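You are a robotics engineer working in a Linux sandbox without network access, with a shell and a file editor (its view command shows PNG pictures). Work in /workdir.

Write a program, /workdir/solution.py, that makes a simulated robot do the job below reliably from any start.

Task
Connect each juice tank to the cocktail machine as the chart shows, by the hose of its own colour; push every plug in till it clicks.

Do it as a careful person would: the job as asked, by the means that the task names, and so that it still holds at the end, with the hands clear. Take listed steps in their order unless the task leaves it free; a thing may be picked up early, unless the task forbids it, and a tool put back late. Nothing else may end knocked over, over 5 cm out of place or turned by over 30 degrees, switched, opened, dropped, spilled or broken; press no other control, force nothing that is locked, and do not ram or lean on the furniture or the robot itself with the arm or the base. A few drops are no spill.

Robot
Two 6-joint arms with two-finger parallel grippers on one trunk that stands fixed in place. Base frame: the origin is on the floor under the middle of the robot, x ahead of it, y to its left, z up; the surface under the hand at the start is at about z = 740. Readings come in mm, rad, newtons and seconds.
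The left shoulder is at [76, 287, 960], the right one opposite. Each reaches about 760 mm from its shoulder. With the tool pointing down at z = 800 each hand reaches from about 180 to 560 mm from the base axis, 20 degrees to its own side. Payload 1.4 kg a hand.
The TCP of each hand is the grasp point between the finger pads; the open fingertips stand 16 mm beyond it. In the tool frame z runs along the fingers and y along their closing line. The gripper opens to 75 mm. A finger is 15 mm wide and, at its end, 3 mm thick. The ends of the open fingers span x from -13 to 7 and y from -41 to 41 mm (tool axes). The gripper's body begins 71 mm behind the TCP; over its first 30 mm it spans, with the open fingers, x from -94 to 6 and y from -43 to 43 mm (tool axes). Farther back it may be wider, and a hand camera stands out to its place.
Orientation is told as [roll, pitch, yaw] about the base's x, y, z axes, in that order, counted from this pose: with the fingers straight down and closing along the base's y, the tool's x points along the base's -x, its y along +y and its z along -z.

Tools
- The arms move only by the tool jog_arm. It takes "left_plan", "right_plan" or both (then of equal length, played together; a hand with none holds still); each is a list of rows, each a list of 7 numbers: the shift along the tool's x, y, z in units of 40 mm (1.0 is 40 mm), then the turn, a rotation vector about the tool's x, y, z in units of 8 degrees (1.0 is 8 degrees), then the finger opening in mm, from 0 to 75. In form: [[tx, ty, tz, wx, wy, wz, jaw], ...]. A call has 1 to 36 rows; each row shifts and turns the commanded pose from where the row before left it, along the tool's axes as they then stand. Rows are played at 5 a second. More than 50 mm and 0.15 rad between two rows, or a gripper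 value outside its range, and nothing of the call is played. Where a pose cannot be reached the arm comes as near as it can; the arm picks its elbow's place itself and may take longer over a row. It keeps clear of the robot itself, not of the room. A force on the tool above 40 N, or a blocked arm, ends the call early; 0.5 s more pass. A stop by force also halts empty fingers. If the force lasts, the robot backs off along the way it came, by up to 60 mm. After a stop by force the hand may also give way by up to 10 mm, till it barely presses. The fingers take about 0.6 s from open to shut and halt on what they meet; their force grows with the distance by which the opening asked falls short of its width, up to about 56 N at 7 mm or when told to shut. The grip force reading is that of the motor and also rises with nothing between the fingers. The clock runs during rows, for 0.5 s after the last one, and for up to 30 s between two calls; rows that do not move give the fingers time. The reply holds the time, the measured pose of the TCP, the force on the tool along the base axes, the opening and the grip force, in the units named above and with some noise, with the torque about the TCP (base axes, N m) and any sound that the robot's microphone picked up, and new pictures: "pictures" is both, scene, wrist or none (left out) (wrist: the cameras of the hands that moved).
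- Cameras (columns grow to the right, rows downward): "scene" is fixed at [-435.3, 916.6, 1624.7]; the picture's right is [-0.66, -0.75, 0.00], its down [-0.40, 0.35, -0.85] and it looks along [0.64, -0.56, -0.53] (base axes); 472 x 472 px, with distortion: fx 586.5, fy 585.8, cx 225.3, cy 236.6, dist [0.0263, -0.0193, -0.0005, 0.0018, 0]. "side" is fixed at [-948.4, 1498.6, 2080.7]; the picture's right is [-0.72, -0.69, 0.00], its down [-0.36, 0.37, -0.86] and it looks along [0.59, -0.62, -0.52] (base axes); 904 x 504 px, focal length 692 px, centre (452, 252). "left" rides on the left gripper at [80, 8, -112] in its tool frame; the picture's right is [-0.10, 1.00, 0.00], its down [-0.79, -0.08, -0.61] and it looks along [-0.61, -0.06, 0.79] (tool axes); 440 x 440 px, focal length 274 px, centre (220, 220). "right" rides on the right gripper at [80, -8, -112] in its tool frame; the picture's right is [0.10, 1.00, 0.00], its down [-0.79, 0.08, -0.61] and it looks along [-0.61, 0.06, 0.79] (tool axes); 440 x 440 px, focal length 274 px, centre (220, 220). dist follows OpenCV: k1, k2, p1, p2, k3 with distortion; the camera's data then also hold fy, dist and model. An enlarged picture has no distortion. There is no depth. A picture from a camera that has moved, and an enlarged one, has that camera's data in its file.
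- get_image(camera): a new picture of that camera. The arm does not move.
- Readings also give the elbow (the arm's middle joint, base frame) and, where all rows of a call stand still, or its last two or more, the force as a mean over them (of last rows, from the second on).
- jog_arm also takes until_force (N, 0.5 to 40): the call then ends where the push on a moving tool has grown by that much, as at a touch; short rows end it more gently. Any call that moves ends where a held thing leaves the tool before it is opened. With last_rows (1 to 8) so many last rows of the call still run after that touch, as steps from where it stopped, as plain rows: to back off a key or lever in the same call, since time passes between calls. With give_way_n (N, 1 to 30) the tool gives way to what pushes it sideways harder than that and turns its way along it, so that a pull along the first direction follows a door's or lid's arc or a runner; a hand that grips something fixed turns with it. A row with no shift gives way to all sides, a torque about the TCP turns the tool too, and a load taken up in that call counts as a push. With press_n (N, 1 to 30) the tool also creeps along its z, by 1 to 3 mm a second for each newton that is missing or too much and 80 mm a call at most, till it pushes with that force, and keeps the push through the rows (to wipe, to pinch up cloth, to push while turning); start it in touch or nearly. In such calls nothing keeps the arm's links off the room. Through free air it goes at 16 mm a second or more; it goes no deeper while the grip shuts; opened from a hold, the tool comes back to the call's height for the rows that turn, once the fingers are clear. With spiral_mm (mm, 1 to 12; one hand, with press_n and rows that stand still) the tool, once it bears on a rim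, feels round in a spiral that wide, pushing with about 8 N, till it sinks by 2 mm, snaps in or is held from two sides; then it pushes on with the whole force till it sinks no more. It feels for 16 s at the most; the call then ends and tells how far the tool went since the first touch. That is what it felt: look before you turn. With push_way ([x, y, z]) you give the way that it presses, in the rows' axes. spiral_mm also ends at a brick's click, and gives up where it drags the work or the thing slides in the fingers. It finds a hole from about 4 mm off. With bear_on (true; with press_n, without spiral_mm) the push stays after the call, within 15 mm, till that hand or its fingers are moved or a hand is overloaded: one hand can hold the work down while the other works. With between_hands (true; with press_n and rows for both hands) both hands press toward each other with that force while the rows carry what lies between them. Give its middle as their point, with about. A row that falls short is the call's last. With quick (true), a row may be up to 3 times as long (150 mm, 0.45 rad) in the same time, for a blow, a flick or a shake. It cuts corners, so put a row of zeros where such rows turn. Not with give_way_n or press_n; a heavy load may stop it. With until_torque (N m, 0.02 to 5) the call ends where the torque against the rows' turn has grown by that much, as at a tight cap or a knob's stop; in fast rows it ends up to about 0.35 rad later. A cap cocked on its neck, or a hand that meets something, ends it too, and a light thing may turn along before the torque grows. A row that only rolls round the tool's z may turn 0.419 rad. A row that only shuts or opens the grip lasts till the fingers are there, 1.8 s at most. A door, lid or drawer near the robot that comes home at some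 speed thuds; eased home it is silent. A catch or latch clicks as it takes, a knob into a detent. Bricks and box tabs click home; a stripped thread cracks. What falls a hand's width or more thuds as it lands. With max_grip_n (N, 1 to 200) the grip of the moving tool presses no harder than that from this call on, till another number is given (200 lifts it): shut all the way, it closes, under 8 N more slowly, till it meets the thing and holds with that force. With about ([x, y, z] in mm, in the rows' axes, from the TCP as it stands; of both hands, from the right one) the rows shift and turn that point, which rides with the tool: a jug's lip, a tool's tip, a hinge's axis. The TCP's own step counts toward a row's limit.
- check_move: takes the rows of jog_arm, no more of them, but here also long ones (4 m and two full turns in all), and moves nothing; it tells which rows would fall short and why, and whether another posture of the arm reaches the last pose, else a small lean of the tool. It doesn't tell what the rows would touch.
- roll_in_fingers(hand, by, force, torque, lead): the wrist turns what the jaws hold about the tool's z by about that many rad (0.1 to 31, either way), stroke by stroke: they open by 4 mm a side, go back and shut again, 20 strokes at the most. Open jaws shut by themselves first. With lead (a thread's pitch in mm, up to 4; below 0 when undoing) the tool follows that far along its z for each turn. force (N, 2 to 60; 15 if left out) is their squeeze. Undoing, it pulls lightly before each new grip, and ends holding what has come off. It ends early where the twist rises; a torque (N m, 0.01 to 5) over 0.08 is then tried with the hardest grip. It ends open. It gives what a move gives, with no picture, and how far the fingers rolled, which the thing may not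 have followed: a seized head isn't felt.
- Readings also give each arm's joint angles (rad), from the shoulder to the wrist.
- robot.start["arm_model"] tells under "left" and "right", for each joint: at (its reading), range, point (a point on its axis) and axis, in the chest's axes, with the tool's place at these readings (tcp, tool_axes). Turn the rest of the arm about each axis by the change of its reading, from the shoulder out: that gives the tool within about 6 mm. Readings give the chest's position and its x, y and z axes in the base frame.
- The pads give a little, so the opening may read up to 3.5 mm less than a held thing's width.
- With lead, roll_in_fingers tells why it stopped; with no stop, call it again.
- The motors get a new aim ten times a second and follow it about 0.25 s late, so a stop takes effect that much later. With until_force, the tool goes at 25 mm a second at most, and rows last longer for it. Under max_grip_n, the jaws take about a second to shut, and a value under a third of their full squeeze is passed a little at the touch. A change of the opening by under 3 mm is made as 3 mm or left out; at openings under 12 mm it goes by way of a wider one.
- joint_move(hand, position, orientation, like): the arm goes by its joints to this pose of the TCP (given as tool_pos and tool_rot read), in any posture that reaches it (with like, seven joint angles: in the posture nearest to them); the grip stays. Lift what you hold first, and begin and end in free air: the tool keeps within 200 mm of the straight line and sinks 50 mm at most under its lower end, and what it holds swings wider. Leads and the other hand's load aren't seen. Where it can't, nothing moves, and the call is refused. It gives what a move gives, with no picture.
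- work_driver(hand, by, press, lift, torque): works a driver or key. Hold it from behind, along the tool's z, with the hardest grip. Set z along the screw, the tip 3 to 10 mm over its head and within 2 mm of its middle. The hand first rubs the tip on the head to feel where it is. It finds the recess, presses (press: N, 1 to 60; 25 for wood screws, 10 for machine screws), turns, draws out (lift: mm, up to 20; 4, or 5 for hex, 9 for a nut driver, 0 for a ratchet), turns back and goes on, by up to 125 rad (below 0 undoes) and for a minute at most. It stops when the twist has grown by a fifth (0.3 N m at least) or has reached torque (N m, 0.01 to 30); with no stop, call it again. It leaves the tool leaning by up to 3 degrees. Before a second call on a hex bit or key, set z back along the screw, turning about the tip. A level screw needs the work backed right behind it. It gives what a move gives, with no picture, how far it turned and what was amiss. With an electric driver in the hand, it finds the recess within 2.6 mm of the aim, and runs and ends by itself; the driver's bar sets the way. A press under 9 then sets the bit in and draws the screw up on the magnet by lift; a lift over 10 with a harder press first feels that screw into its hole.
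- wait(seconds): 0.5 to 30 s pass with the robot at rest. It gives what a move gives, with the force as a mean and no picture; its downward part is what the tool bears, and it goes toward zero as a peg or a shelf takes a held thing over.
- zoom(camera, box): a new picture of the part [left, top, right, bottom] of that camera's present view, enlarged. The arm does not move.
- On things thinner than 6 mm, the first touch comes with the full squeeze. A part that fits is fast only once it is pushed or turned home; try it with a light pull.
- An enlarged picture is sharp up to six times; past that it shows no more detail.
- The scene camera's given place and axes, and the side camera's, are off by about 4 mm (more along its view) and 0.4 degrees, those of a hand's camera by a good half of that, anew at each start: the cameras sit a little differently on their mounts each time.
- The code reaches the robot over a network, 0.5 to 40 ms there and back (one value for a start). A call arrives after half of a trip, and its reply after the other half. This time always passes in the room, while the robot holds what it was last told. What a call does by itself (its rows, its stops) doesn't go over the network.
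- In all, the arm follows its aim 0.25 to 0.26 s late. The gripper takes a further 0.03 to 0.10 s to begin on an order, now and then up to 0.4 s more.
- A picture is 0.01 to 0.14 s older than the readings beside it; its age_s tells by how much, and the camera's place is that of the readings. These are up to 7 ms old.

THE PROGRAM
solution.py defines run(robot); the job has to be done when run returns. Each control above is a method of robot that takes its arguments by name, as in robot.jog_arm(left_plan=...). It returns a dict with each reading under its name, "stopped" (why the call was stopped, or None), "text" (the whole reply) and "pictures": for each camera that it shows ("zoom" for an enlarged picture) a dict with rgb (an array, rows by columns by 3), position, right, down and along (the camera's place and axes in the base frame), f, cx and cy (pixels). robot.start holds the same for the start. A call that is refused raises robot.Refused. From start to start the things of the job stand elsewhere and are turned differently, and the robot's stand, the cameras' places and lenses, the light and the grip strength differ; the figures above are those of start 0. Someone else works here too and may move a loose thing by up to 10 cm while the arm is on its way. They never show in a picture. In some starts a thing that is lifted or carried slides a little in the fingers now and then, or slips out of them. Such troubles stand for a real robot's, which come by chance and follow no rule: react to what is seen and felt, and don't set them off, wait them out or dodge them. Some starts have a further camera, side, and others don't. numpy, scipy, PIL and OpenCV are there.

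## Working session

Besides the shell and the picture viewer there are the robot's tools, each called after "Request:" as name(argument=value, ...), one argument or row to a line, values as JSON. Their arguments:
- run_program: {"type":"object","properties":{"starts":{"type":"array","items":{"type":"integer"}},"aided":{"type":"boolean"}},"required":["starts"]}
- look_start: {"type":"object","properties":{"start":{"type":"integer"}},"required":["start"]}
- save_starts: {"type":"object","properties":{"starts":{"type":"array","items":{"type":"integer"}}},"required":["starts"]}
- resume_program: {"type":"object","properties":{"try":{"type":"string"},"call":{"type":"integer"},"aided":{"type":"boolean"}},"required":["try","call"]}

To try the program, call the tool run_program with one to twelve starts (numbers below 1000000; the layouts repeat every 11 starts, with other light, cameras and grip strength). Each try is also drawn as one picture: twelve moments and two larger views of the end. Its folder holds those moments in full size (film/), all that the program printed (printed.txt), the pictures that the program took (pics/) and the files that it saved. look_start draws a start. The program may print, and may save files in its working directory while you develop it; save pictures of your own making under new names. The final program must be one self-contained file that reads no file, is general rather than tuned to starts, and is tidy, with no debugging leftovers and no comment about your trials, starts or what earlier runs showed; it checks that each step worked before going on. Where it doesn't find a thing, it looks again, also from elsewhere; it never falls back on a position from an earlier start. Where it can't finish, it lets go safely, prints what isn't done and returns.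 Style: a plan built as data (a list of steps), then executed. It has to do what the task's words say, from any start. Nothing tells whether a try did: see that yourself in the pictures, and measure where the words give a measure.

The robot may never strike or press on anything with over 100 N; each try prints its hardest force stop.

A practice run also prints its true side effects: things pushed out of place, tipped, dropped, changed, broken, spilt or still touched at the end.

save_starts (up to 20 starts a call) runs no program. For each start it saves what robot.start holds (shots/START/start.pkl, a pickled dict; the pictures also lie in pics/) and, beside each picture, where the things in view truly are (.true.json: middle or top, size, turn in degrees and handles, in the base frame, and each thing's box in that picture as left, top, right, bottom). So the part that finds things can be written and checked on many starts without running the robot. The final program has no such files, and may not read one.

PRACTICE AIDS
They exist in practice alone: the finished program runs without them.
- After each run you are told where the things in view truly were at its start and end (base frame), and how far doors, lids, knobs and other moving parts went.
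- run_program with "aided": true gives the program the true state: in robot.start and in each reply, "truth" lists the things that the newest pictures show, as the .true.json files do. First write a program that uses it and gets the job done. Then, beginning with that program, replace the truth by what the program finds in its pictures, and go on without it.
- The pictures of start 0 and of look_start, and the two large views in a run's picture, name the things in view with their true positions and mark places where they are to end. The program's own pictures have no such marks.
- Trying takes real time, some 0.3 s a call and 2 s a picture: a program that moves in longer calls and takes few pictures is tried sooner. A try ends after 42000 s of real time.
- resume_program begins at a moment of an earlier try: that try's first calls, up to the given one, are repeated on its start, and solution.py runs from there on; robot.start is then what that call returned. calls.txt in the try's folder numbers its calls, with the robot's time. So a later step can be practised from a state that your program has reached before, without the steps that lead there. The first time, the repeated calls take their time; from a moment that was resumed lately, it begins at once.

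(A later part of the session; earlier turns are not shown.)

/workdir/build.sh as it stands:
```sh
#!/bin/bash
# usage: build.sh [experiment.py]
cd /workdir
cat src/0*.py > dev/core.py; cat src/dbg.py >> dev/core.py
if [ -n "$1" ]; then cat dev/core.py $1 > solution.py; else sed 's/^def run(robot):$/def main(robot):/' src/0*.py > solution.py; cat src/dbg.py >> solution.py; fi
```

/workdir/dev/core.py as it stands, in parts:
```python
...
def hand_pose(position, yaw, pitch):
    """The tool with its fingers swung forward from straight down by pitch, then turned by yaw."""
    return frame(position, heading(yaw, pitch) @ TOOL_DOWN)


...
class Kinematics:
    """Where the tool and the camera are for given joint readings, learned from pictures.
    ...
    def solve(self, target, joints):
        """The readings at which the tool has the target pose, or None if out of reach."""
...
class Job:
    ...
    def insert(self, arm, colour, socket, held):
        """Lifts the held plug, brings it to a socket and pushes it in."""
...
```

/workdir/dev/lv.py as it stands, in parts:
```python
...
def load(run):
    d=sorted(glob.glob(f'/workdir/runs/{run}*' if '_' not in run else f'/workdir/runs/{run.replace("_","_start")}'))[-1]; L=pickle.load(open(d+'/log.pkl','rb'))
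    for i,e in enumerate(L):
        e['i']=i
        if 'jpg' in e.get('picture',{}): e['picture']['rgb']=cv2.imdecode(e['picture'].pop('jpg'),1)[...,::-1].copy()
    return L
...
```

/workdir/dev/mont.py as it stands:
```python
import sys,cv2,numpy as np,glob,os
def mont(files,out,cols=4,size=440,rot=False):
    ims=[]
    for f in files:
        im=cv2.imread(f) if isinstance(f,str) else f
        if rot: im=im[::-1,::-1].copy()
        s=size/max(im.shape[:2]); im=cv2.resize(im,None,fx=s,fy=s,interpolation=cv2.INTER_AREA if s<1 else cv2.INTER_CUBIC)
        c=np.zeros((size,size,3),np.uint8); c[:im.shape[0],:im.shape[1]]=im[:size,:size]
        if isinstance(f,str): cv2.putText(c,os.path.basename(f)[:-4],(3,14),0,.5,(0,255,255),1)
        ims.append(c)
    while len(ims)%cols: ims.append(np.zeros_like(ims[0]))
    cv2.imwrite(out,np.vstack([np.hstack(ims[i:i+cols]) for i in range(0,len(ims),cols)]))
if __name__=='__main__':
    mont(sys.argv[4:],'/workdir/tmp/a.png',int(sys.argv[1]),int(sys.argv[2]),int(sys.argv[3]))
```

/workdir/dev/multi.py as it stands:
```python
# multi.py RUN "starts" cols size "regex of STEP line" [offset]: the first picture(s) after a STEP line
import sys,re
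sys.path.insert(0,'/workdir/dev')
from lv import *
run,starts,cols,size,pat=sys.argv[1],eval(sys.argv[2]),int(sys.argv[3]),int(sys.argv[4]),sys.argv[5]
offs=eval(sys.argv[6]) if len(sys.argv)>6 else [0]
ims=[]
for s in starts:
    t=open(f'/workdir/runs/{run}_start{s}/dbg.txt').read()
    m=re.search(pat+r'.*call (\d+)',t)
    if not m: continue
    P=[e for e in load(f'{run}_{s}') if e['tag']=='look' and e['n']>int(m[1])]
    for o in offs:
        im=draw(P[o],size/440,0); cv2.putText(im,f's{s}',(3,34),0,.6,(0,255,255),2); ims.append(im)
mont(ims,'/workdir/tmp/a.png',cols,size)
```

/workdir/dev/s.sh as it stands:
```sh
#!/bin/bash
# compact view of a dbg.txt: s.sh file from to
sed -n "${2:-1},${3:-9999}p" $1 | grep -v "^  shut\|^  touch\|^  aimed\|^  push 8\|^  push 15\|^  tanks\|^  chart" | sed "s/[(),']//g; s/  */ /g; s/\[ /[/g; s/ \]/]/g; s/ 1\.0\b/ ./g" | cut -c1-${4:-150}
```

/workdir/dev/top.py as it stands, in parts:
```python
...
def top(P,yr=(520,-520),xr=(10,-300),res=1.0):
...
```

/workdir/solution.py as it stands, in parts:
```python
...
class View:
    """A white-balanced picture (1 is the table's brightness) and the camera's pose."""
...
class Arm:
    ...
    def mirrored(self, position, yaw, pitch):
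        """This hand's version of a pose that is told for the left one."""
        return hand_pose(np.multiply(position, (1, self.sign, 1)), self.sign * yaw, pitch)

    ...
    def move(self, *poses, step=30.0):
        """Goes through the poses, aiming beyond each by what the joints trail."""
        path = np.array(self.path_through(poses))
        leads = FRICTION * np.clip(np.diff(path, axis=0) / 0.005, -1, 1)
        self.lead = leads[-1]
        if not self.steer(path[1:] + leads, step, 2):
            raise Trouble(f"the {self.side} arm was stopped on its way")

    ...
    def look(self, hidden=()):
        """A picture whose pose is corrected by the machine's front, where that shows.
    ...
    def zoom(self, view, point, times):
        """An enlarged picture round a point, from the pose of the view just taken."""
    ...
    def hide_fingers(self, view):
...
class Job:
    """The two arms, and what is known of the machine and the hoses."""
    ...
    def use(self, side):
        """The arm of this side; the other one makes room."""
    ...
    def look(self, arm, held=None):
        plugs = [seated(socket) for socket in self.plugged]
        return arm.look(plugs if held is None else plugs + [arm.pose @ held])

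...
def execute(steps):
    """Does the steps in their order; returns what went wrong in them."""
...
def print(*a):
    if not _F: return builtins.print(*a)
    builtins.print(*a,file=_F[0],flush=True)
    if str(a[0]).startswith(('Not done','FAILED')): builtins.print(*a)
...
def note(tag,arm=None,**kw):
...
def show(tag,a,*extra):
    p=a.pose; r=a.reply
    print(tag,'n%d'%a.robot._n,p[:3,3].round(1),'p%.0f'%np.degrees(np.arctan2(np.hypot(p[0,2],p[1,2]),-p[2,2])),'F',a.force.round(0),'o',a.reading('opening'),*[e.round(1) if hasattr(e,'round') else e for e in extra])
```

```bash
cd /workdir; dev/s.sh runs/019_start5/dbg.txt 8 60 120; python3 dev/multi.py 019 "[2,5,6,9]" 4 440 "STEP connect \['red', 5" "[1]"
```

```text
STEP connect [purple 11] call 46
 scan -350 True [b -54 -217 -8 0.9 b -46 -158 -8 . p -81 -306 -19 . p -100 -363 -19 .]
 scan -334 True [b -54 -217 -8 . b -46 -158 -8 . p -81 -306 -20 . p -100 -363 -20 .]
 cover 0
 hover [-100.83 -362.91 9.15] -19 2 0.79 True -2.0 46.0 0.0 -0.0 27.0
 down n63 [-115.5 -359. 15.8] p45 F [-3. 2. 8.] o 27.0 [3.4 -1.1 -2.4] -0.8
 lifted n66 [-114.3 -359.3 81.7] p46 F [0. 0. -3.] o 15.5
 held [-0.33 -0.1 0.71 0.02 -0.21] 0.8 True [-6.18 -1.94 43.82]
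 push 26 n78 [-23.6 -344.8 52.] p45 F [-22. 4. -2.] o 15.5 [19. 5.7 6.4] snap
 eased n80 [-29.6 -349.1 47.9] p44 F [2. -1. -2.] o 15.5 [12.9 1. 1.2]
 scan -350 True [b -54 -217 -8 . b -45 -158 -8 . p -37 -276 7 .]
 gap 11 0.76 [0.4 0.25 0.05] 0.75 True
STEP clear [purple 301 319] call 86
 scan -276 True [b -53 -217 -8 . b -45 -158 -8 . p -37 -276 7 .]
 shift purple [-37. -276.] 7 to [-55. -310.]
 hover [-37.74 -276.58 8.73] 7 2 0.88 True -2.0 46.0 0.0 -0.0 27.0
 down n100 [-48.3 -278. 15.7] p45 F [-0. 0. 2.] o 26.8 [0.2 -0.1 0.9] -0.8
 lifted n102 [-65.7 -277.9 33.8] p45 F [2. 0. -3.] o 15.5
 laid n103 [-69.2 -309.7 17.2] p43 F [0. 1. 3.] o 15.5
 scan -276 True [b -53 -217 -8 . b -46 -158 -8 . p -37 -287 9 .]
 shift purple [-37. -287.] 9 to [-55. -310.]
 hover [-37.58 -287.28 9.03] 8 0 0.97 True -2.0 46.0 0.0 -0.0 27.0
 down n121 [-51.6 -289.4 15.4] p44 F [-5. 2. 7.] o 26.8 [2.9 -0.2 -1.5] -1.1
 lifted n123 [-68.2 -290. 30.6] p44 F [2. 1. -3.] o 15.2
 laid n124 [-73.3 -308.9 16.1] p44 F [-0. -1. 3.] o 15.2
 scan -287 True [b -54 -217 -8 . b -46 -158 -8 . p -36 -287 8 .]
 shift purple [-36. -287.] 8 to [-55. -310.]
 hover [-36.2 -287.05 8.94] 8 0 0.85 True -2.0 46.0 0.0 -0.0 27.0
 down n142 [-50.5 -288.8 15.4] p44 F [-7. -1. 9.] o 26.8 [3. 0.2 -1.6] -1.1
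 lifted n145 [-67.8 -289. 33.2] p43 F [2. 1. -3.] o 15.2
 laid n146 [-74.1 -308.5 16.] p43 F [0. -0. 3.] o 15.2
 scan -287 True [b -46 -158 -8 . b -54 -217 -8 . p -35 -285 8 .]
 shift purple [-35. -285.] 8 to [-55. -310.]
 hover [-35.29 -285.74 8.83] 8 1 0.85 True -2.0 46.0 0.0 -0.0 27.0
 down n161 [-46.6 -286.8 16.5] p45 F [-1. 2. 2.] o 27.0 [0.1 0.6 -0.2] 0.1
 lifted n163 [-65.9 -286.1 34.3] p45 F [2. 0. -2.] o 15.2
 laid n164 [-69.7 -309.9 17.2] p44 F [0. -0. 3.] o 15.2
 scan -285 True [b -54 -217 -8 . b -46 -158 -8 . p -34 -286 9 .]
 shift purple [-34. -286.] 9 to [-55. -310.]
 hover [-34.63 -285.94 8.88] 8 1 0.82 True -2.0 46.0 0.0 -0.0 27.0
 down n176 [-49. -287.1 15.2] p45 F [-2. 1. 6.] o 26.8 [3.1 0.8 -1.5] -1.2
 lifted n178 [-68.7 -286.5 34.2] p45 F [2. 1. -2.] o 15.2
 laid n179 [-71.4 -309.7 16.] p45 F [0. -0. 3.] o 15.2
 scan -286 True [b -46 -158 -8 . b -54 -217 -8 . p -35 -287 8 .]
```

View /workdir/tmp/a.png

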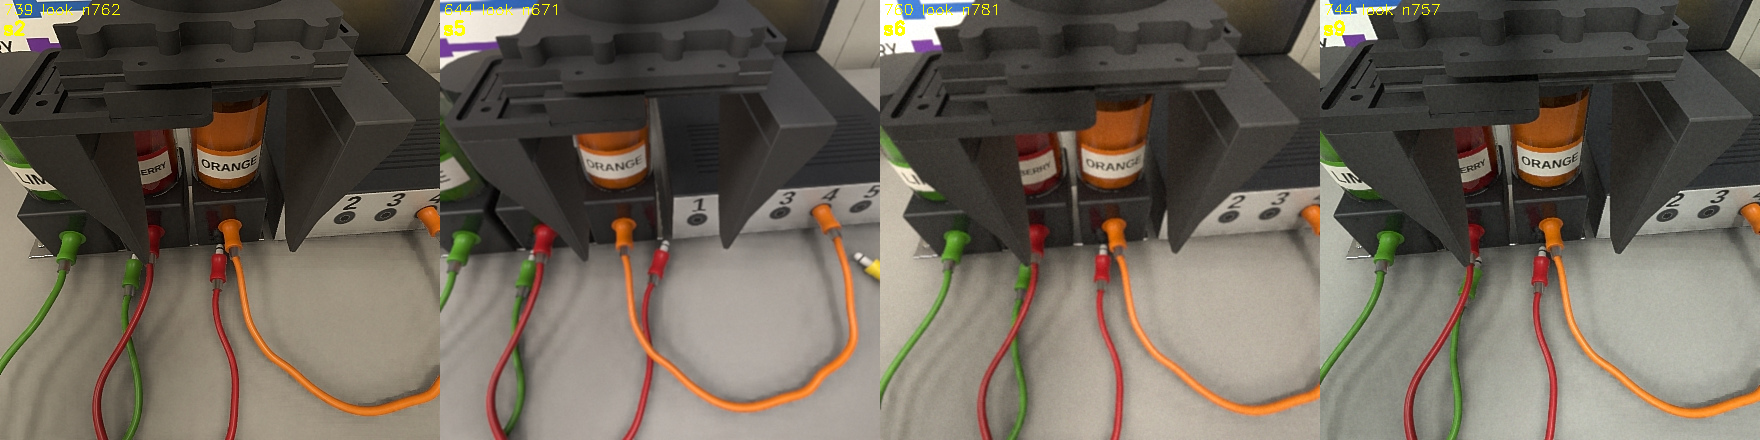

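```bash
cd /workdir && cp tmp/src_v4/08_job.py src/08_job.py && ./build.sh && cat src/02_geom.py src/03_view.py && cat dev/t17.py | head -20; cat dev/top.py
```

```text
# ---------------------------------------------------------------- geometry

def frame(position=(0, 0, 0), axes=None):
    matrix = np.eye(4)
    matrix[:3, 3] = position
    if axes is not None:
        matrix[:3, :3] = axes
    return matrix


def turn(vector):
    return cv2.Rodrigues(np.asarray(vector, float))[0]


def twist(step):
    """The frame of a shift (step[:3]) and a rotation vector (step[3:])."""
    return frame(step[:3], turn(step[3:]))


def untwist(matrix):
    return np.r_[matrix[:3, 3], Rotation.from_matrix(matrix[:3, :3]).as_rotvec()]


def between(a, b):
    """The twist that leads from frame a to frame b, in a's axes."""
    return untwist(np.linalg.inv(a) @ b)


def carry(matrix, points):
    return np.asarray(points) @ matrix[:3, :3].T + matrix[:3, 3]


def shifted(pose, x=0.0, y=0.0, z=0.0):
    return frame((x, y, z)) @ pose


def unit(vectors):
    return vectors / (np.linalg.norm(vectors, axis=-1, keepdims=True) + 1e-12)


def heading(yaw, rise=0.0):
    """Axes whose x is turned left by yaw and raised by rise (degrees)."""
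    return turn([0, 0, np.radians(yaw)]) @ turn([0, -np.radians(rise), 0])


def yaw_of(pose):
    return np.degrees(np.arctan2(pose[1, 0], pose[0, 0]))


def hand_pose(position, yaw, pitch):
    """The tool with its fingers swung forward from straight down by pitch, then turned by yaw."""
    return frame(position, heading(yaw, pitch) @ TOOL_DOWN)


def hand_angles(pose):
    """The yaw and pitch of a pose of the tool."""
    return np.degrees([np.arctan2(-pose[0, 1], pose[1, 1]), np.arctan2(-pose[2, 0], -pose[2, 2])])


def spread(shift, degrees):
    """A covariance of twists from their standard deviations."""
    return np.diag(np.r_[np.ones(3) * shift, np.radians(np.ones(3) * degrees)] ** 2)


def slopes(function, x, step=1e-5):
    value = function(x)
    return value, np.stack([(function(x + d) - value) / step for d in np.eye(len(x)) * step], -1)


# ---------------------------------------------------------------- pictures

def sample(image, pixels):
    flat = np.asarray(pixels, np.float32).reshape(-1, 2)
    padded = np.pad(flat, ((0, -len(flat) % 64 + 64), (0, 0))).reshape(-1, 64, 2)
    values = cv2.remap(image, padded, None, cv2.INTER_LINEAR, borderMode=cv2.BORDER_REPLICATE)
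    return values.ravel()[:len(flat)].reshape(np.shape(pixels)[:-1])


def grey_point(rgb):
    """The picture's own colour for grey things."""
    pixels = rgb[::3, ::3].reshape(-1, 3).astype(np.float32)
    top = pixels.max(1)
    plain = pixels[(top - pixels.min(1) < 0.27 * top) & (top < 250)]
    return np.median(plain[plain.max(1) >= np.percentile(plain.max(1), 50)], axis=0)


class View:
    """A white-balanced picture (1 is the table's brightness) and the camera's pose."""

    def __init__(self, picture, white=None, pose=None):
        self.white = grey_point(picture["rgb"]) if white is None else white
        rgb = (picture["rgb"] / self.white).astype(np.float32)
        self.raw = picture["rgb"]  # DBG
        self.grey = rgb.min(2)
        self.chroma = rgb.max(2) - self.grey
        hsv = cv2.cvtColor(rgb, cv2.COLOR_RGB2HSV)
        self.hue = hsv[..., 0]
        self.coloured = (hsv[..., 1] > 0.42) & (self.chroma > 0.14)
        self.layers = {"grey": self.grey, "chroma": self.chroma}
        self.f = picture["f"]
        self.centre = np.array([picture["cx"], picture["cy"]]) - 0.5
        self.size = np.array(rgb.shape[1::-1])
        self.hidden = np.zeros(rgb.shape[:2], np.float32)
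        self.pose = pose

    def layer(self, name):
        """How strongly each pixel shows this: "grey", "chroma" or the name of a colour."""
        if name not in self.layers:
            self.layers[name] = self.chroma * np.exp(-(self.hue_gap(name) / 18) ** 4)
        return self.layers[name]

    def hue_gap(self, colour):
        return np.abs((self.hue - HUES[colour] + 180) % 360 - 180)

    def mask(self, colour):
        return self.coloured & (self.hue_gap(colour) < 13 + 7 * (HUES[colour] in range(90, 300)))

    def pixels(self, points):
        """Where points, given in the camera's axes, appear."""
        return self.f * points[..., :2] / np.maximum(points[..., 2:], 5.0) + self.centre

    def project(self, points):
        return self.pixels(carry(np.linalg.inv(self.pose), points))

    def rays(self, pixels):
        flat = (np.asarray(pixels) - self.centre) / self.f
        return unit(np.concatenate([flat, np.ones_like(flat[..., :1])], -1))

    def at_height(self, pixels, z):
        rays = self.rays(pixels) @ self.pose[:3, :3].T
        reach = (z - self.pose[2, 3]) / np.minimum(rays[..., 2:], -0.02)
        return self.pose[:3, 3] + rays * reach

    def shows(self, pixels, margin=3):
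        inside = ((pixels > margin) & (pixels < self.size - 1 - margin)).all(-1)
        return inside & (sample(self.hidden, pixels) < 0.5)

    def hide(self, corners):
        """Marks the convex thing with these corners (camera axes) as blocking the view."""
        hull = cv2.convexHull(self.pixels(corners).clip(-9000, 9000).astype(np.int32))
        cv2.fillConvexPoly(self.hidden, hull, 1.0)

    def edges(self, name, pixels, normals, reach):
        """Along each normal: the offset of the steepest fall of a layer, and its height."""
        steps = np.arange(-reach - 1, reach + 1.01, 0.5)
        profile = sample(self.layer(name), pixels[:, None] + steps[:, None] * normals[:, None])
        fall, steps = profile[:, :-4] - profile[:, 4:], steps[2:-2]
        best = (fall * (1 - 0.4 * (steps / reach) ** 2)).argmax(1)
        height = fall[np.arange(len(best)), best]
        near = np.abs(steps - steps[best, None]) < 1.6
        weight = np.clip(fall - 0.5 * height[:, None], 0, None) * near
        return (weight @ steps) / (weight.sum(1) + 1e-9), height


def fit_outline(view, place, outline, covariance, reaches, start=None, noise=0.5):
    """Moves a model till its outline lies on the picture's edges.

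    place(x) is the model's frame in the camera's axes, with x scattered about zero by covariance.
    outline(eye) gives points, tangents, the side on which the layer falls, and the layers' names.
    Returns x, the information that the picture gave about it, which points show and which fit.
    """
    prior = np.linalg.inv(covariance)
    x = np.zeros(len(prior)) if start is None else np.array(start, float)
    for reach in reaches:
        model = place(x)
        points, tangents, sides, names = outline(np.linalg.inv(model)[:3, 3])
        pixels, ahead, aside = (view.pixels(carry(model, points + 0.1 * d))
                                for d in (0, tangents, sides))
        normals = unit((ahead - pixels) @ [[0, -1], [1, 0]])
        normals *= np.sign(((aside - pixels) * normals).sum(1))[:, None]
        shown = view.shows(pixels) & (carry(model, points)[:, 2] > 30)
        offsets, heights = np.zeros((2, len(points)))
        for name in set(names[shown]):
            part = shown & (names == name)
            offsets[part], heights[part] = view.edges(name, pixels[part], normals[part], reach)
        found = heights > 0.07
        targets = pixels + offsets[:, None] * normals
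        gaps, jacobian = slopes(
            lambda y: ((view.pixels(carry(place(y), points)) - targets) * normals).sum(1), x)
        step = np.zeros(len(x))
        for slack in np.geomspace(reach / 2, max(reach / 8, noise), 6):
            left = gaps + jacobian @ step
            weight = found / (1 + (left / slack) ** 2) ** 2 / (2 * noise) ** 2
            information = jacobian.T @ (jacobian * weight[:, None])
            step = -np.linalg.solve(information + prior, jacobian.T @ (weight * gaps) + prior @ x)
        x = x + step
    fits = found & (np.abs(gaps + jacobian @ step) < 2 * noise)
    view.marks = getattr(view, "marks", []) + [(view.pixels(carry(place(x), points))[shown], fits[shown])]  # DBG
    return x, information, shown, fits


import sys,re,time
sys.path.insert(0,'/workdir/dev')
from lv import load
from core import *
def mk(e):
    v=View(e['picture'],e['white'],e['cam']); v.hidden=np.unpackbits(e['hidden']).reshape(v.grey.shape).astype('f4'); return v
if __name__=='__main__':
  for s,pairs in {2:[(451,455),(465,469)],3:[(582,586),(596,600)],4:[(465,469)],10:[(475,479)]}.items():
    L=load(f'017_{s}'); P={e['n']:e for e in L if e['tag']=='look'}
    for a,b in pairs:
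        plug=find_plugs(mk(P[a]),'red')[0]
        sight = plug.view.pose[:3, 3] - plug.pose[:3, 3]
        guesses = [shifted(plug.pose, *sight * lift / sight[2]) @ frame(axes=heading(0, rise)) for lift in range(0, 50, 6) for rise in (0, -20, 20)]
        t=time.time(); pose,fit=fit_plug(mk(P[b]),'red',guesses,(3,3,2,6,6),(8,4,2.5,2)); print(s,pose[:3,3],round(yaw_of(pose)),round(np.degrees(pose[2,0])),round(fit,2),round(time.time()-t,1),covered(plug,['orange']))
  F=[]
  for s in range(11):
    L=load(f'017_{s}')
    for e in L:
        if e['tag']=='zoom' and e['jaw']<5:
            v=mk(e); held=take_hold(frame((0,0,9)),next(grips(np.eye(4),BY_BODY)))[1]; ex=e['pose']@held
# top.py RUN_START "[(n0,n1),...]" : top-down mosaics of the looks between those calls
import sys
sys.path.insert(0,'/workdir/dev')
from lv import *
def top(P,yr=(520,-520),xr=(10,-300),res=1.0):
    Y,X=np.meshgrid(np.arange(yr[0],yr[1],-res),np.arange(xr[0],xr[1],-res)); W=np.stack([X,Y,np.full_like(X,6.),np.ones_like(X)],-1)
    out=np.zeros(X.shape+(3,),np.uint8); best=np.zeros(X.shape)
    for e in P:
        p=e['picture']; c=W@np.linalg.inv(e['cam']).T; z=np.maximum(c[...,2],1)
        u=(p['f']*c[...,0]/z+p['cx']-.5).astype('f4'); v=(p['f']*c[...,1]/z+p['cy']-.5).astype('f4')
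        h=cv2.dilate(np.unpackbits(e['hidden']).reshape(p['rgb'].shape[:2]),np.ones((9,9)))
        ok=(u>1)&(u<438)&(v>1)&(v<438)&(cv2.remap(h,u,v,0)==0)
        q=ok*e['cam'][2,3]/np.linalg.norm(c[...,:3],axis=-1)**2
        m=q>best; out[m]=cv2.remap(p['rgb'],u,v,1)[...,::-1][m]; best[m]=q[m]
    return out
if __name__=='__main__':
    ims=[]
    for s in eval(sys.argv[2]):
        L=load(f'{sys.argv[1]}_{s}')
        for a,b in eval(sys.argv[3]):
            im=top([e for e in L if e['tag']=='look' and a<=e['n']<=b and e['cam'][2,3]>200 and e.get('located')],res=1.25); cv2.putText(im,f's{s} {a}-{b}',(3,240),0,.5,(0,255,255),1); ims.append(im)
    cv2.imwrite('/workdir/tmp/a.png',np.vstack(ims))
```

```bash
cd /workdir && cat > dev/t18.py <<'E'
import sys
sys.path.insert(0,'/workdir/dev')
from top import *
ims=[]
for s in range(11):
    L=load(f'018_{s}')
    im=top([e for e in L if e['tag']=='look' and e['n']<=46 and e['cam'][2,3]>200 and abs(e['pose'][0,2])<0.2],xr=(-10,-290),res=1.1); cv2.putText(im,f's{s}',(3,240),0,.6,(0,255,255),2); ims.append(im)
ims.append(ims[0]*0)
cv2.imwrite('/workdir/tmp/a.png',np.hstack([np.vstack(ims[:6]),np.vstack(ims[6:])]))
E
python3 dev/t18.py
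```

```text
(no output)
```

View /workdir/tmp/a.png

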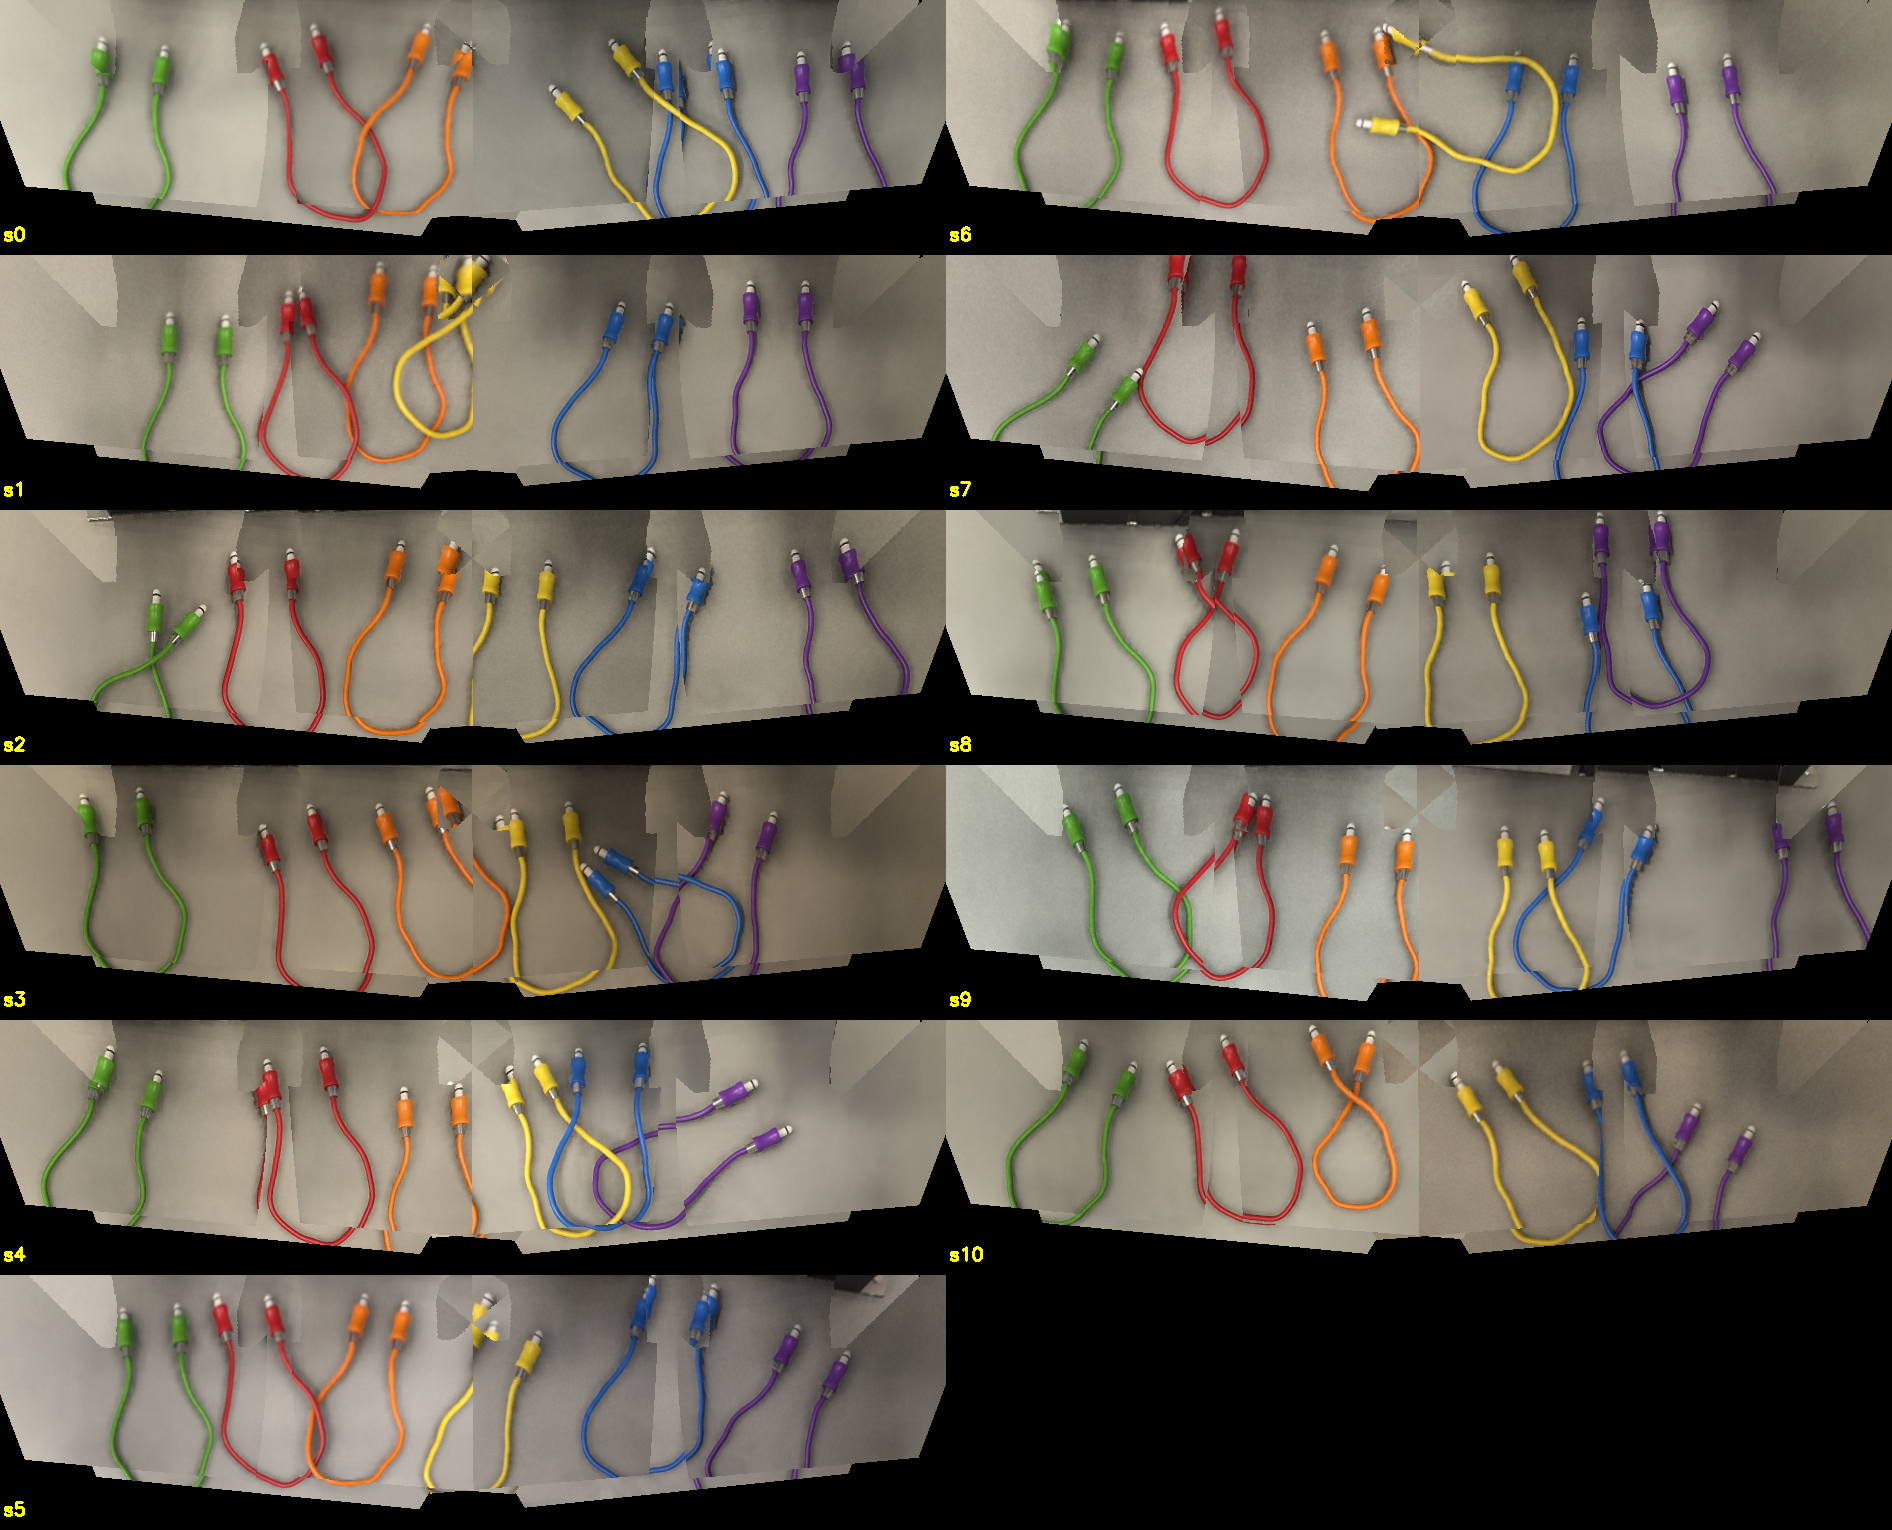

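```bash
cd /workdir && cat > tmp/x20.py <<'E'

def main(robot):
    job = Job(robot)
    execute([(job.learn, "right"), (job.learn, "left")])
    for side in ("left","right"):
        arm = job.use(side)
        try:
            arm.move(arm.mirrored((-160, 170, 370), 6, -8))
        except Trouble as t:
            builtins.print(t)
        view = job.look(arm); show("survey", arm, view.located)
        for box in ([0,0,220,220],[220,0,440,220]):
            picture = robot.zoom(camera=side, box=box)["pictures"]["zoom"]
            close = View(picture, view.white, view.pose); arm.hide_fingers(close)
            note("zoom", arm, view=close, picture=picture)
E
./build.sh tmp/x20.py; python3 -c "import ast;ast.parse(open('solution.py').read())"; grep -n "^def run\|^def main" solution.py
```

```text
1427:def run(robot):
1465:def run(robot):
1474:def main(robot):
```

Request:
run_program(
  starts=[0,1,3,4,6,8,9],
  aided=true,
)

```text
start 0: the program ran to its end; ended at 56 s after 53 calls; force stops 0; side effects: none; picture: runs/020_start0/film.png
truly, at the start (base frame, mm): green hose middle [289.0, 388.0, 744.0]; green hose plug middle [406.0, 392.0, 748.0], turned -103.0 degrees; green hose plug middle [393.0, 334.0, 748.0], turned -103.0 degrees; red hose middle [295.0, 146.0, 746.0]; red hose plug middle [394.0, 209.0, 748.0], turned -72.0 degrees; red hose plug middle [412.0, 150.0, 748.0], turned -74.0 degrees; orange hose middle [296.0, 66.0, 746.0]; orange hose plug middle [410.0, 44.0, 749.0], turned -115.0 degrees; orange hose plug middle [389.0, -6.0, 748.0], turned -114.0 degrees; yellow hose middle [275.0, -219.0, 751.0]; yellow hose plug middle [389.0, -182.0, 750.0], turned -55.0 degrees; yellow hose plug middle [343.0,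 -117.0, 748.0], turned -49.0 degrees; blue hose middle [262.0, -259.0, 744.0]; blue hose plug middle [378.0, -278.0, 748.0], turned -84.0 degrees; blue hose plug middle [372.0, -223.0, 749.0], turned -86.0 degrees; purple hose middle [258.0, -395.0, 744.0]
truly, at the end (base frame, mm): green hose middle [289.0, 388.0, 744.0]; green hose plug middle [406.0, 392.0, 748.0], turned -103.0 degrees; green hose plug middle [393.0, 334.0, 748.0], turned -103.0 degrees; red hose middle [295.0, 146.0, 746.0]; red hose plug middle [394.0, 209.0, 748.0], turned -72.0 degrees; red hose plug middle [412.0, 150.0, 748.0], turned -74.0 degrees; orange hose middle [296.0, 66.0, 746.0]; orange hose plug middle [410.0, 44.0, 749.0], turned -115.0 degrees; orange hose plug middle [389.0, -6.0, 748.0], turned -114.0 degrees; yellow hose middle [275.0, -219.0, 751.0]; yellow hose plug middle [389.0, -182.0, 750.0], turned -55.0 degrees; yellow hose plug middle [343.0, -117.0, 748.0], turned -49.0 degrees; blue hose middle [262.0, -259.0, 744.0]; blue hose plug middle [378.0, -278.0, 748.0], turned -84.0 degrees; blue hose plug middle [372.0, -223.0, 749.0], turned -86.0 degrees; purple hose middle [258.0, -395.0, 744.0]
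the left arm can't reach [-160.  170.  370.]
the right arm can't reach [-160. -170.  370.]

start 1: the program ran to its end; ended at 55 s after 53 calls; force stops 0; side effects: none; picture: runs/020_start1/film.png
truly, at the start (base frame, mm): green hose middle [253.0, 306.0, 744.0]; green hose plug middle [368.0, 330.0, 748.0], turned -93.0 degrees; green hose plug middle [365.0, 271.0, 748.0], turned -93.0 degrees; red hose middle [281.0, 180.0, 746.0]; red hose plug middle [389.0, 204.0, 748.0], turned -92.0 degrees; red hose plug middle [395.0, 182.0, 749.0], turned -76.0 degrees; orange hose middle [304.0, 89.0, 744.0]; orange hose plug middle [419.0, 105.0, 748.0], turned -97.0 degrees; orange hose plug middle [415.0, 48.0, 748.0], turned -96.0 degrees; yellow hose middle [329.0, 33.0, 751.0]; yellow hose plug middle [429.0, -19.0, 749.0], turned 54.0 degrees; yellow hose plug middle [428.0, 11.0, 750.0], turned 88.0 degrees; blue hose middle [269.0, -161.0, 744.0]; blue hose plug middle [373.0, -221.0, 748.0], turned -106.0 degrees; blue hose plug middle [380.0, -168.0, 748.0], turned -111.0 degrees; purple hose middle [281.0, -337.0, 744.0]
truly, at the end (base frame, mm): green hose middle [253.0, 306.0, 744.0]; green hose plug middle [368.0, 330.0, 748.0], turned -93.0 degrees; green hose plug middle [365.0, 271.0, 748.0], turned -93.0 degrees; red hose middle [281.0, 180.0, 746.0]; red hose plug middle [389.0, 204.0, 748.0], turned -92.0 degrees; red hose plug middle [395.0, 182.0, 749.0], turned -76.0 degrees; orange hose middle [304.0, 89.0, 744.0]; orange hose plug middle [419.0, 105.0, 748.0], turned -97.0 degrees; orange hose plug middle [415.0, 48.0, 748.0], turned -96.0 degrees; yellow hose middle [329.0, 33.0, 751.0]; yellow hose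 plug middle [429.0, -19.0, 749.0], turned 54.0 degrees; yellow hose plug middle [428.0, 11.0, 750.0], turned 88.0 degrees; blue hose middle [269.0, -161.0, 744.0]; blue hose plug middle [373.0, -221.0, 748.0], turned -106.0 degrees; blue hose plug middle [380.0, -168.0, 748.0], turned -111.0 degrees; purple hose middle [281.0, -337.0, 744.0]
the left arm can't reach [-160.  170.  370.]
the right arm can't reach [-160. -170.  370.]

start 3: the program ran to its end; ended at 56 s after 53 calls; force stops 0; side effects: none; picture: runs/020_start3/film.png
truly, at the start (base frame, mm): green hose middle [297.0, 370.0, 744.0]; green hose plug middle [403.0, 420.0, 748.0], turned -79.0 degrees; green hose plug middle [414.0, 361.0, 748.0], turned -79.0 degrees; red hose middle [277.0, 157.0, 744.0]; red hose plug middle [375.0, 221.0, 748.0], turned -72.0 degrees; red hose plug middle [394.0, 164.0, 748.0], turned -72.0 degrees; orange hose middle [301.0, 19.0, 744.0]; orange hose plug middle [397.0, 87.0, 748.0], turned -70.0 degrees; orange hose plug middle [418.0, 31.0, 748.0], turned -70.0 degrees; yellow hose middle [281.0, -97.0, 744.0]; yellow hose plug middle [398.0, -103.0, 748.0], turned -79.0 degrees; yellow hose plug middle [387.0, -45.0, 748.0], turned -79.0 degrees; blue hose middle [286.0, -235.0, 746.0]; blue hose plug middle [363.0, -153.0, 749.0], turned -28.0 degrees; blue hose plug middle [338.0, -136.0, 748.0], turned -43.0 degrees; purple hose middle [284.0, -269.0, 746.0]
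truly, at the end (base frame, mm): green hose middle [297.0, 370.0, 744.0]; green hose plug middle [403.0, 420.0, 748.0], turned -79.0 degrees; green hose plug middle [414.0, 361.0, 748.0], turned -79.0 degrees; red hose middle [277.0, 157.0, 744.0]; red hose plug middle [375.0, 221.0, 748.0], turned -72.0 degrees; red hose plug middle [394.0, 164.0, 748.0], turned -72.0 degrees; orange hose middle [301.0, 19.0, 744.0]; orange hose plug middle [397.0, 87.0, 748.0], turned -70.0 degrees; orange hose plug middle [418.0, 31.0, 748.0], turned -70.0 degrees; yellow hose middle [281.0, -97.0, 744.0]; yellow hose plug middle [398.0, -103.0, 748.0], turned -79.0 degrees; yellow hose plug middle [387.0, -45.0, 748.0], turned -79.0 degrees; blue hose middle [286.0, -235.0, 746.0]; blue hose plug middle [363.0, -153.0, 749.0], turned -28.0 degrees; blue hose plug middle [338.0, -136.0, 748.0], turned -43.0 degrees; purple hose middle [284.0, -269.0, 746.0]
the left arm can't reach [-160.  170.  370.]
the right arm can't reach [-160. -170.  370.]

start 4: the program ran to its end; ended at 56 s after 53 calls; force stops 0; side effects: none; picture: runs/020_start4/film.png
truly, at the start (base frame, mm): green hose middle [276.0, 410.0, 744.0]; green hose plug middle [394.0, 403.0, 748.0], turned -108.0 degrees; green hose plug middle [375.0, 346.0, 748.0], turned -108.0 degrees; red hose middle [276.0, 170.0, 744.0]; red hose plug middle [381.0, 222.0, 748.0], turned -78.0 degrees; red hose plug middle [393.0, 164.0, 748.0], turned -78.0 degrees; orange hose middle [238.0, 43.0, 744.0]; orange hose plug middle [350.0, 79.0, 748.0], turned -87.0 degrees; orange hose plug middle [353.0, 20.0, 748.0], turned -87.0 degrees; yellow hose middle [285.0, -116.0, 751.0]; yellow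 hose plug middle [393.0, -80.0, 749.0], turned -58.0 degrees; yellow hose plug middle [375.0, -44.0, 749.0], turned -65.0 degrees; blue hose middle [294.0, -150.0, 756.0]; blue hose plug middle [414.0, -183.0, 749.0], turned -94.0 degrees; blue hose plug middle [402.0, -115.0, 750.0], turned -90.0 degrees; purple hose middle [292.0, -212.0, 749.0]
truly, at the end (base frame, mm): green hose middle [276.0, 410.0, 744.0]; green hose plug middle [394.0, 403.0, 748.0], turned -108.0 degrees; green hose plug middle [375.0, 346.0, 748.0], turned -108.0 degrees; red hose middle [276.0, 170.0, 744.0]; red hose plug middle [381.0, 222.0, 748.0], turned -78.0 degrees; red hose plug middle [393.0, 164.0, 748.0], turned -78.0 degrees; orange hose middle [238.0, 43.0, 744.0]; orange hose plug middle [350.0, 79.0, 748.0], turned -87.0 degrees; orange hose plug middle [353.0, 20.0, 748.0], turned -87.0 degrees; yellow hose middle [285.0, -116.0, 751.0]; yellow hose plug middle [393.0, -80.0, 749.0], turned -58.0 degrees; yellow hose plug middle [375.0, -44.0, 749.0], turned -65.0 degrees; blue hose middle [294.0, -150.0, 756.0]; blue hose plug middle [414.0, -183.0, 749.0], turned -94.0 degrees; blue hose plug middle [402.0, -115.0, 750.0], turned -90.0 degrees; purple hose middle [292.0, -212.0, 749.0]
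the left arm can't reach [-160.  170.  370.]
the right arm can't reach [-160. -170.  370.]

start 6: the program ran to its end; ended at 56 s after 53 calls; force stops 0; side effects: none; picture: runs/020_start6/film.png
truly, at the start (base frame, mm): green hose middle [303.0, 379.0, 744.0]; green hose plug middle [421.0, 383.0, 748.0], turned -103.0 degrees; green hose plug middle [407.0, 325.0, 748.0], turned -103.0 degrees; red hose middle [312.0, 216.0, 744.0]; red hose plug middle [418.0, 266.0, 748.0], turned -80.0 degrees; red hose plug middle [429.0, 207.0, 748.0], turned -80.0 degrees; orange hose middle [291.0, 37.0, 744.0]; orange hose plug middle [400.0, 90.0, 748.0], turned -78.0 degrees; orange hose plug middle [404.0, 32.0, 748.0], turned -76.0 degrees; yellow hose middle [337.0, -89.0, 752.0]; yellow hose plug middle [415.0, 6.0, 749.0], turned -23.0 degrees; yellow hose plug middle [322.0, 36.0, 749.0], turned -9.0 degrees; blue hose middle [265.0, -127.0, 744.0]; blue hose plug middle [377.0, -171.0, 748.0], turned -98.0 degrees; blue hose plug middle [378.0, -111.0, 748.0], turned -98.0 degrees; purple hose middle [255.0, -334.0, 744.0]
truly, at the end (base frame, mm): green hose middle [303.0, 379.0, 744.0]; green hose plug middle [421.0, 383.0, 748.0], turned -103.0 degrees; green hose plug middle [407.0, 325.0, 748.0], turned -103.0 degrees; red hose middle [312.0, 216.0, 744.0]; red hose plug middle [418.0, 266.0, 748.0], turned -80.0 degrees; red hose plug middle [429.0, 207.0, 748.0], turned -80.0 degrees; orange hose middle [291.0, 37.0, 744.0]; orange hose plug middle [400.0, 90.0, 748.0], turned -78.0 degrees; orange hose plug middle [404.0, 32.0, 748.0], turned -76.0 degrees; yellow hose middle [337.0, -89.0, 752.0]; yellow hose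 plug middle [415.0, 6.0, 749.0], turned -23.0 degrees; yellow hose plug middle [322.0, 36.0, 749.0], turned -9.0 degrees; blue hose middle [265.0, -127.0, 744.0]; blue hose plug middle [377.0, -171.0, 748.0], turned -98.0 degrees; blue hose plug middle [378.0, -111.0, 748.0], turned -98.0 degrees; purple hose middle [255.0, -334.0, 744.0]
the left arm can't reach [-160.  170.  370.]
the right arm can't reach [-160. -170.  370.]

start 8: the program ran to its end; ended at 55 s after 53 calls; force stops 0; side effects: none; picture: runs/020_start8/film.png
truly, at the start (base frame, mm): green hose middle [268.0, 338.0, 744.0]; green hose plug middle [365.0, 404.0, 748.0], turned -71.0 degrees; green hose plug middle [385.0, 347.0, 748.0], turned -71.0 degrees; red hose middle [309.0, 217.0, 747.0]; red hose plug middle [415.0, 252.0, 749.0], turned 116.0 degrees; red hose plug middle [408.0, 209.0, 751.0], turned 75.0 degrees; orange hose middle [273.0, 101.0, 744.0]; orange hose plug middle [391.0, 98.0, 748.0], turned -106.0 degrees; orange hose plug middle [375.0, 41.0, 748.0], turned -106.0 degrees; yellow hose middle [270.0, -71.0, 744.0]; yellow hose plug middle [385.0, -92.0, 748.0], turned -85.0 degrees; yellow hose plug middle [381.0, -32.0, 748.0], turned -86.0 degrees; blue hose middle [239.0, -248.0, 744.0]; blue hose plug middle [356.0, -257.0, 748.0], turned -80.0 degrees; blue hose plug middle [345.0, -198.0, 748.0], turned -80.0 degrees; purple hose middle [315.0, -260.0, 746.0]
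truly, at the end (base frame, mm): green hose middle [268.0, 338.0, 744.0]; green hose plug middle [365.0, 404.0, 748.0], turned -71.0 degrees; green hose plug middle [385.0, 347.0, 748.0], turned -71.0 degrees; red hose middle [309.0, 217.0, 747.0]; red hose plug middle [415.0, 252.0, 749.0], turned 116.0 degrees; red hose plug middle [408.0, 209.0, 751.0], turned 75.0 degrees; orange hose middle [273.0, 101.0, 744.0]; orange hose plug middle [391.0, 98.0, 748.0], turned -106.0 degrees; orange hose plug middle [375.0, 41.0, 748.0], turned -106.0 degrees; yellow hose middle [270.0, -71.0, 744.0]; yellow hose plug middle [385.0, -92.0, 748.0], turned -85.0 degrees; yellow hose plug middle [381.0, -32.0, 748.0], turned -86.0 degrees; blue hose middle [239.0, -248.0, 744.0]; blue hose plug middle [356.0, -257.0, 748.0], turned -80.0 degrees; blue hose plug middle [345.0, -198.0, 748.0], turned -80.0 degrees; purple hose middle [315.0, -260.0, 746.0]
the left arm can't reach [-160.  170.  370.]
the right arm can't reach [-160. -170.  370.]

start 9: the program ran to its end; ended at 57 s after 53 calls; force stops 0; side effects: none; picture: runs/020_start9/film.png
truly, at the start (base frame, mm): green hose middle [297.0, 311.0, 744.0]; green hose plug middle [396.0, 375.0, 748.0], turned -71.0 degrees; green hose plug middle [414.0, 318.0, 748.0], turned -73.0 degrees; red hose middle [305.0, 216.0, 747.0]; red hose plug middle [413.0, 192.0, 748.0], turned -117.0 degrees; red hose plug middle [408.0, 171.0, 748.0], turned -100.0 degrees; orange hose middle [253.0, 73.0, 744.0]; orange hose plug middle [370.0, 83.0, 748.0], turned -100.0 degrees; orange hose plug middle [360.0, 24.0, 748.0], turned -100.0 degrees; yellow hose middle [252.0, -139.0, 746.0]; yellow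 hose plug middle [363.0, -151.0, 749.0], turned -81.0 degrees; yellow hose plug middle [365.0, -106.0, 748.0], turned -88.0 degrees; blue hose middle [278.0, -180.0, 744.0]; blue hose plug middle [367.0, -253.0, 748.0], turned -112.0 degrees; blue hose plug middle [396.0, -200.0, 748.0], turned -115.0 degrees; purple hose middle [276.0, -448.0, 744.0]
truly, at the end (base frame, mm): green hose middle [297.0, 311.0, 744.0]; green hose plug middle [396.0, 375.0, 748.0], turned -71.0 degrees; green hose plug middle [414.0, 318.0, 748.0], turned -73.0 degrees; red hose middle [305.0, 216.0, 747.0]; red hose plug middle [413.0, 192.0, 748.0], turned -117.0 degrees; red hose plug middle [408.0, 171.0, 748.0], turned -100.0 degrees; orange hose middle [253.0, 73.0, 744.0]; orange hose plug middle [370.0, 83.0, 748.0], turned -100.0 degrees; orange hose plug middle [360.0, 24.0, 748.0], turned -100.0 degrees; yellow hose middle [252.0, -139.0, 746.0]; yellow hose plug middle [363.0, -151.0, 749.0], turned -81.0 degrees; yellow hose plug middle [365.0, -106.0, 748.0], turned -88.0 degrees; blue hose middle [278.0, -180.0, 744.0]; blue hose plug middle [367.0, -253.0, 748.0], turned -112.0 degrees; blue hose plug middle [396.0, -200.0, 748.0], turned -115.0 degrees; purple hose middle [276.0, -448.0, 744.0]
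the left arm can't reach [-160.  170.  370.]
the right arm can't reach [-160. -170.  370.]
```

```bash
cd /workdir && ./build.sh && cat > dev/t19.py <<'E'
import sys
sys.path.insert(0,'/workdir/dev')
from lv import load
from core import *
L=load('020_8'); k=Kinematics(L[0]['start'],'left'); e=[e for e in L if e.get('side')=='left'][-1]; k.learned=e['learned']
print(k.limits.T)
for y in (170,220):
  for pitch in (0,-8,-15,-25,-35):
    row=[]
    for x in (-100,-130,-160,-190):
        zs=[z for z in range(120,420,10) if k.solve(hand_pose((x,y,z),6,pitch),e['joints']) is not None]
        if not zs: row.append(None); continue
        c=(hand_pose((x,y,max(zs)),6,pitch)@k.mount)[:3,3]
        row.append((x,max(zs),int(c[0]),int(c[2]),int(c[0]+c[2]*np.tan(np.radians(pitch-1.2))),int(c[0]+c[2]*np.tan(np.radians(pitch+29.6)))))
    print(y,pitch,row)
E
python3 dev/t19.py
```

```text
[[-2.58 -1.54  0.03 -1.54  0.03 -2.06]
 [ 3.02  2.06  3.05  1.54  3.11  2.06]]
170 0 [(-100, 260, -181, 372, -188, 30), (-130, 270, -211, 382, -219, 6), (-160, 270, -241, 382, -249, -23), (-190, 280, -271, 392, -279, -48)]
170 -8 [(-100, 230, -164, 352, -221, -25), (-130, 240, -194, 362, -253, -51), (-160, 250, -224, 372, -285, -77), (-190, 250, -254, 372, -315, -107)]
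170 -15 [(-100, 190, -149, 319, -242, -66), (-130, 210, -179, 339, -277, -91), (-160, 220, -209, 349, -310, -118), (-190, 230, -239, 359, -343, -145)]
170 -25 [(-100, 140, -126, 275, -262, -104), (-130, 170, -156, 305, -306, -131), (-160, 190, -186, 325, -346, -160), (-190, 200, -216, 335, -381, -189)]
170 -35 [None, None, (-160, 140, -162, 278, -366, -188), (-190, 170, -192, 308, -418, -221)]
220 0 [(-100, 270, -181, 382, -189, 36), (-130, 270, -211, 382, -219, 6), (-160, 280, -241, 392, -249, -18), (-190, 280, -271, 392, -279, -48)]
220 -8 [(-100, 230, -164, 352, -221, -25), (-130, 240, -194, 362, -253, -51), (-160, 250, -224, 372, -285, -77), (-190, 250, -254, 372, -315, -107)]
220 -15 [(-100, 200, -149, 329, -245, -63), (-130, 210, -179, 339, -277, -91), (-160, 230, -209, 359, -313, -115), (-190, 230, -239, 359, -343, -145)]
220 -25 [(-100, 150, -126, 285, -266, -103), (-130, 170, -156, 305, -306, -131), (-160, 190, -186, 325, -346, -160), (-190, 200, -216, 335, -381, -189)]
220 -35 [None, (-130, 120, -132, 258, -321, -156), (-160, 150, -162, 288, -373, -189), (-190, 170, -192, 308, -418, -221)]
```

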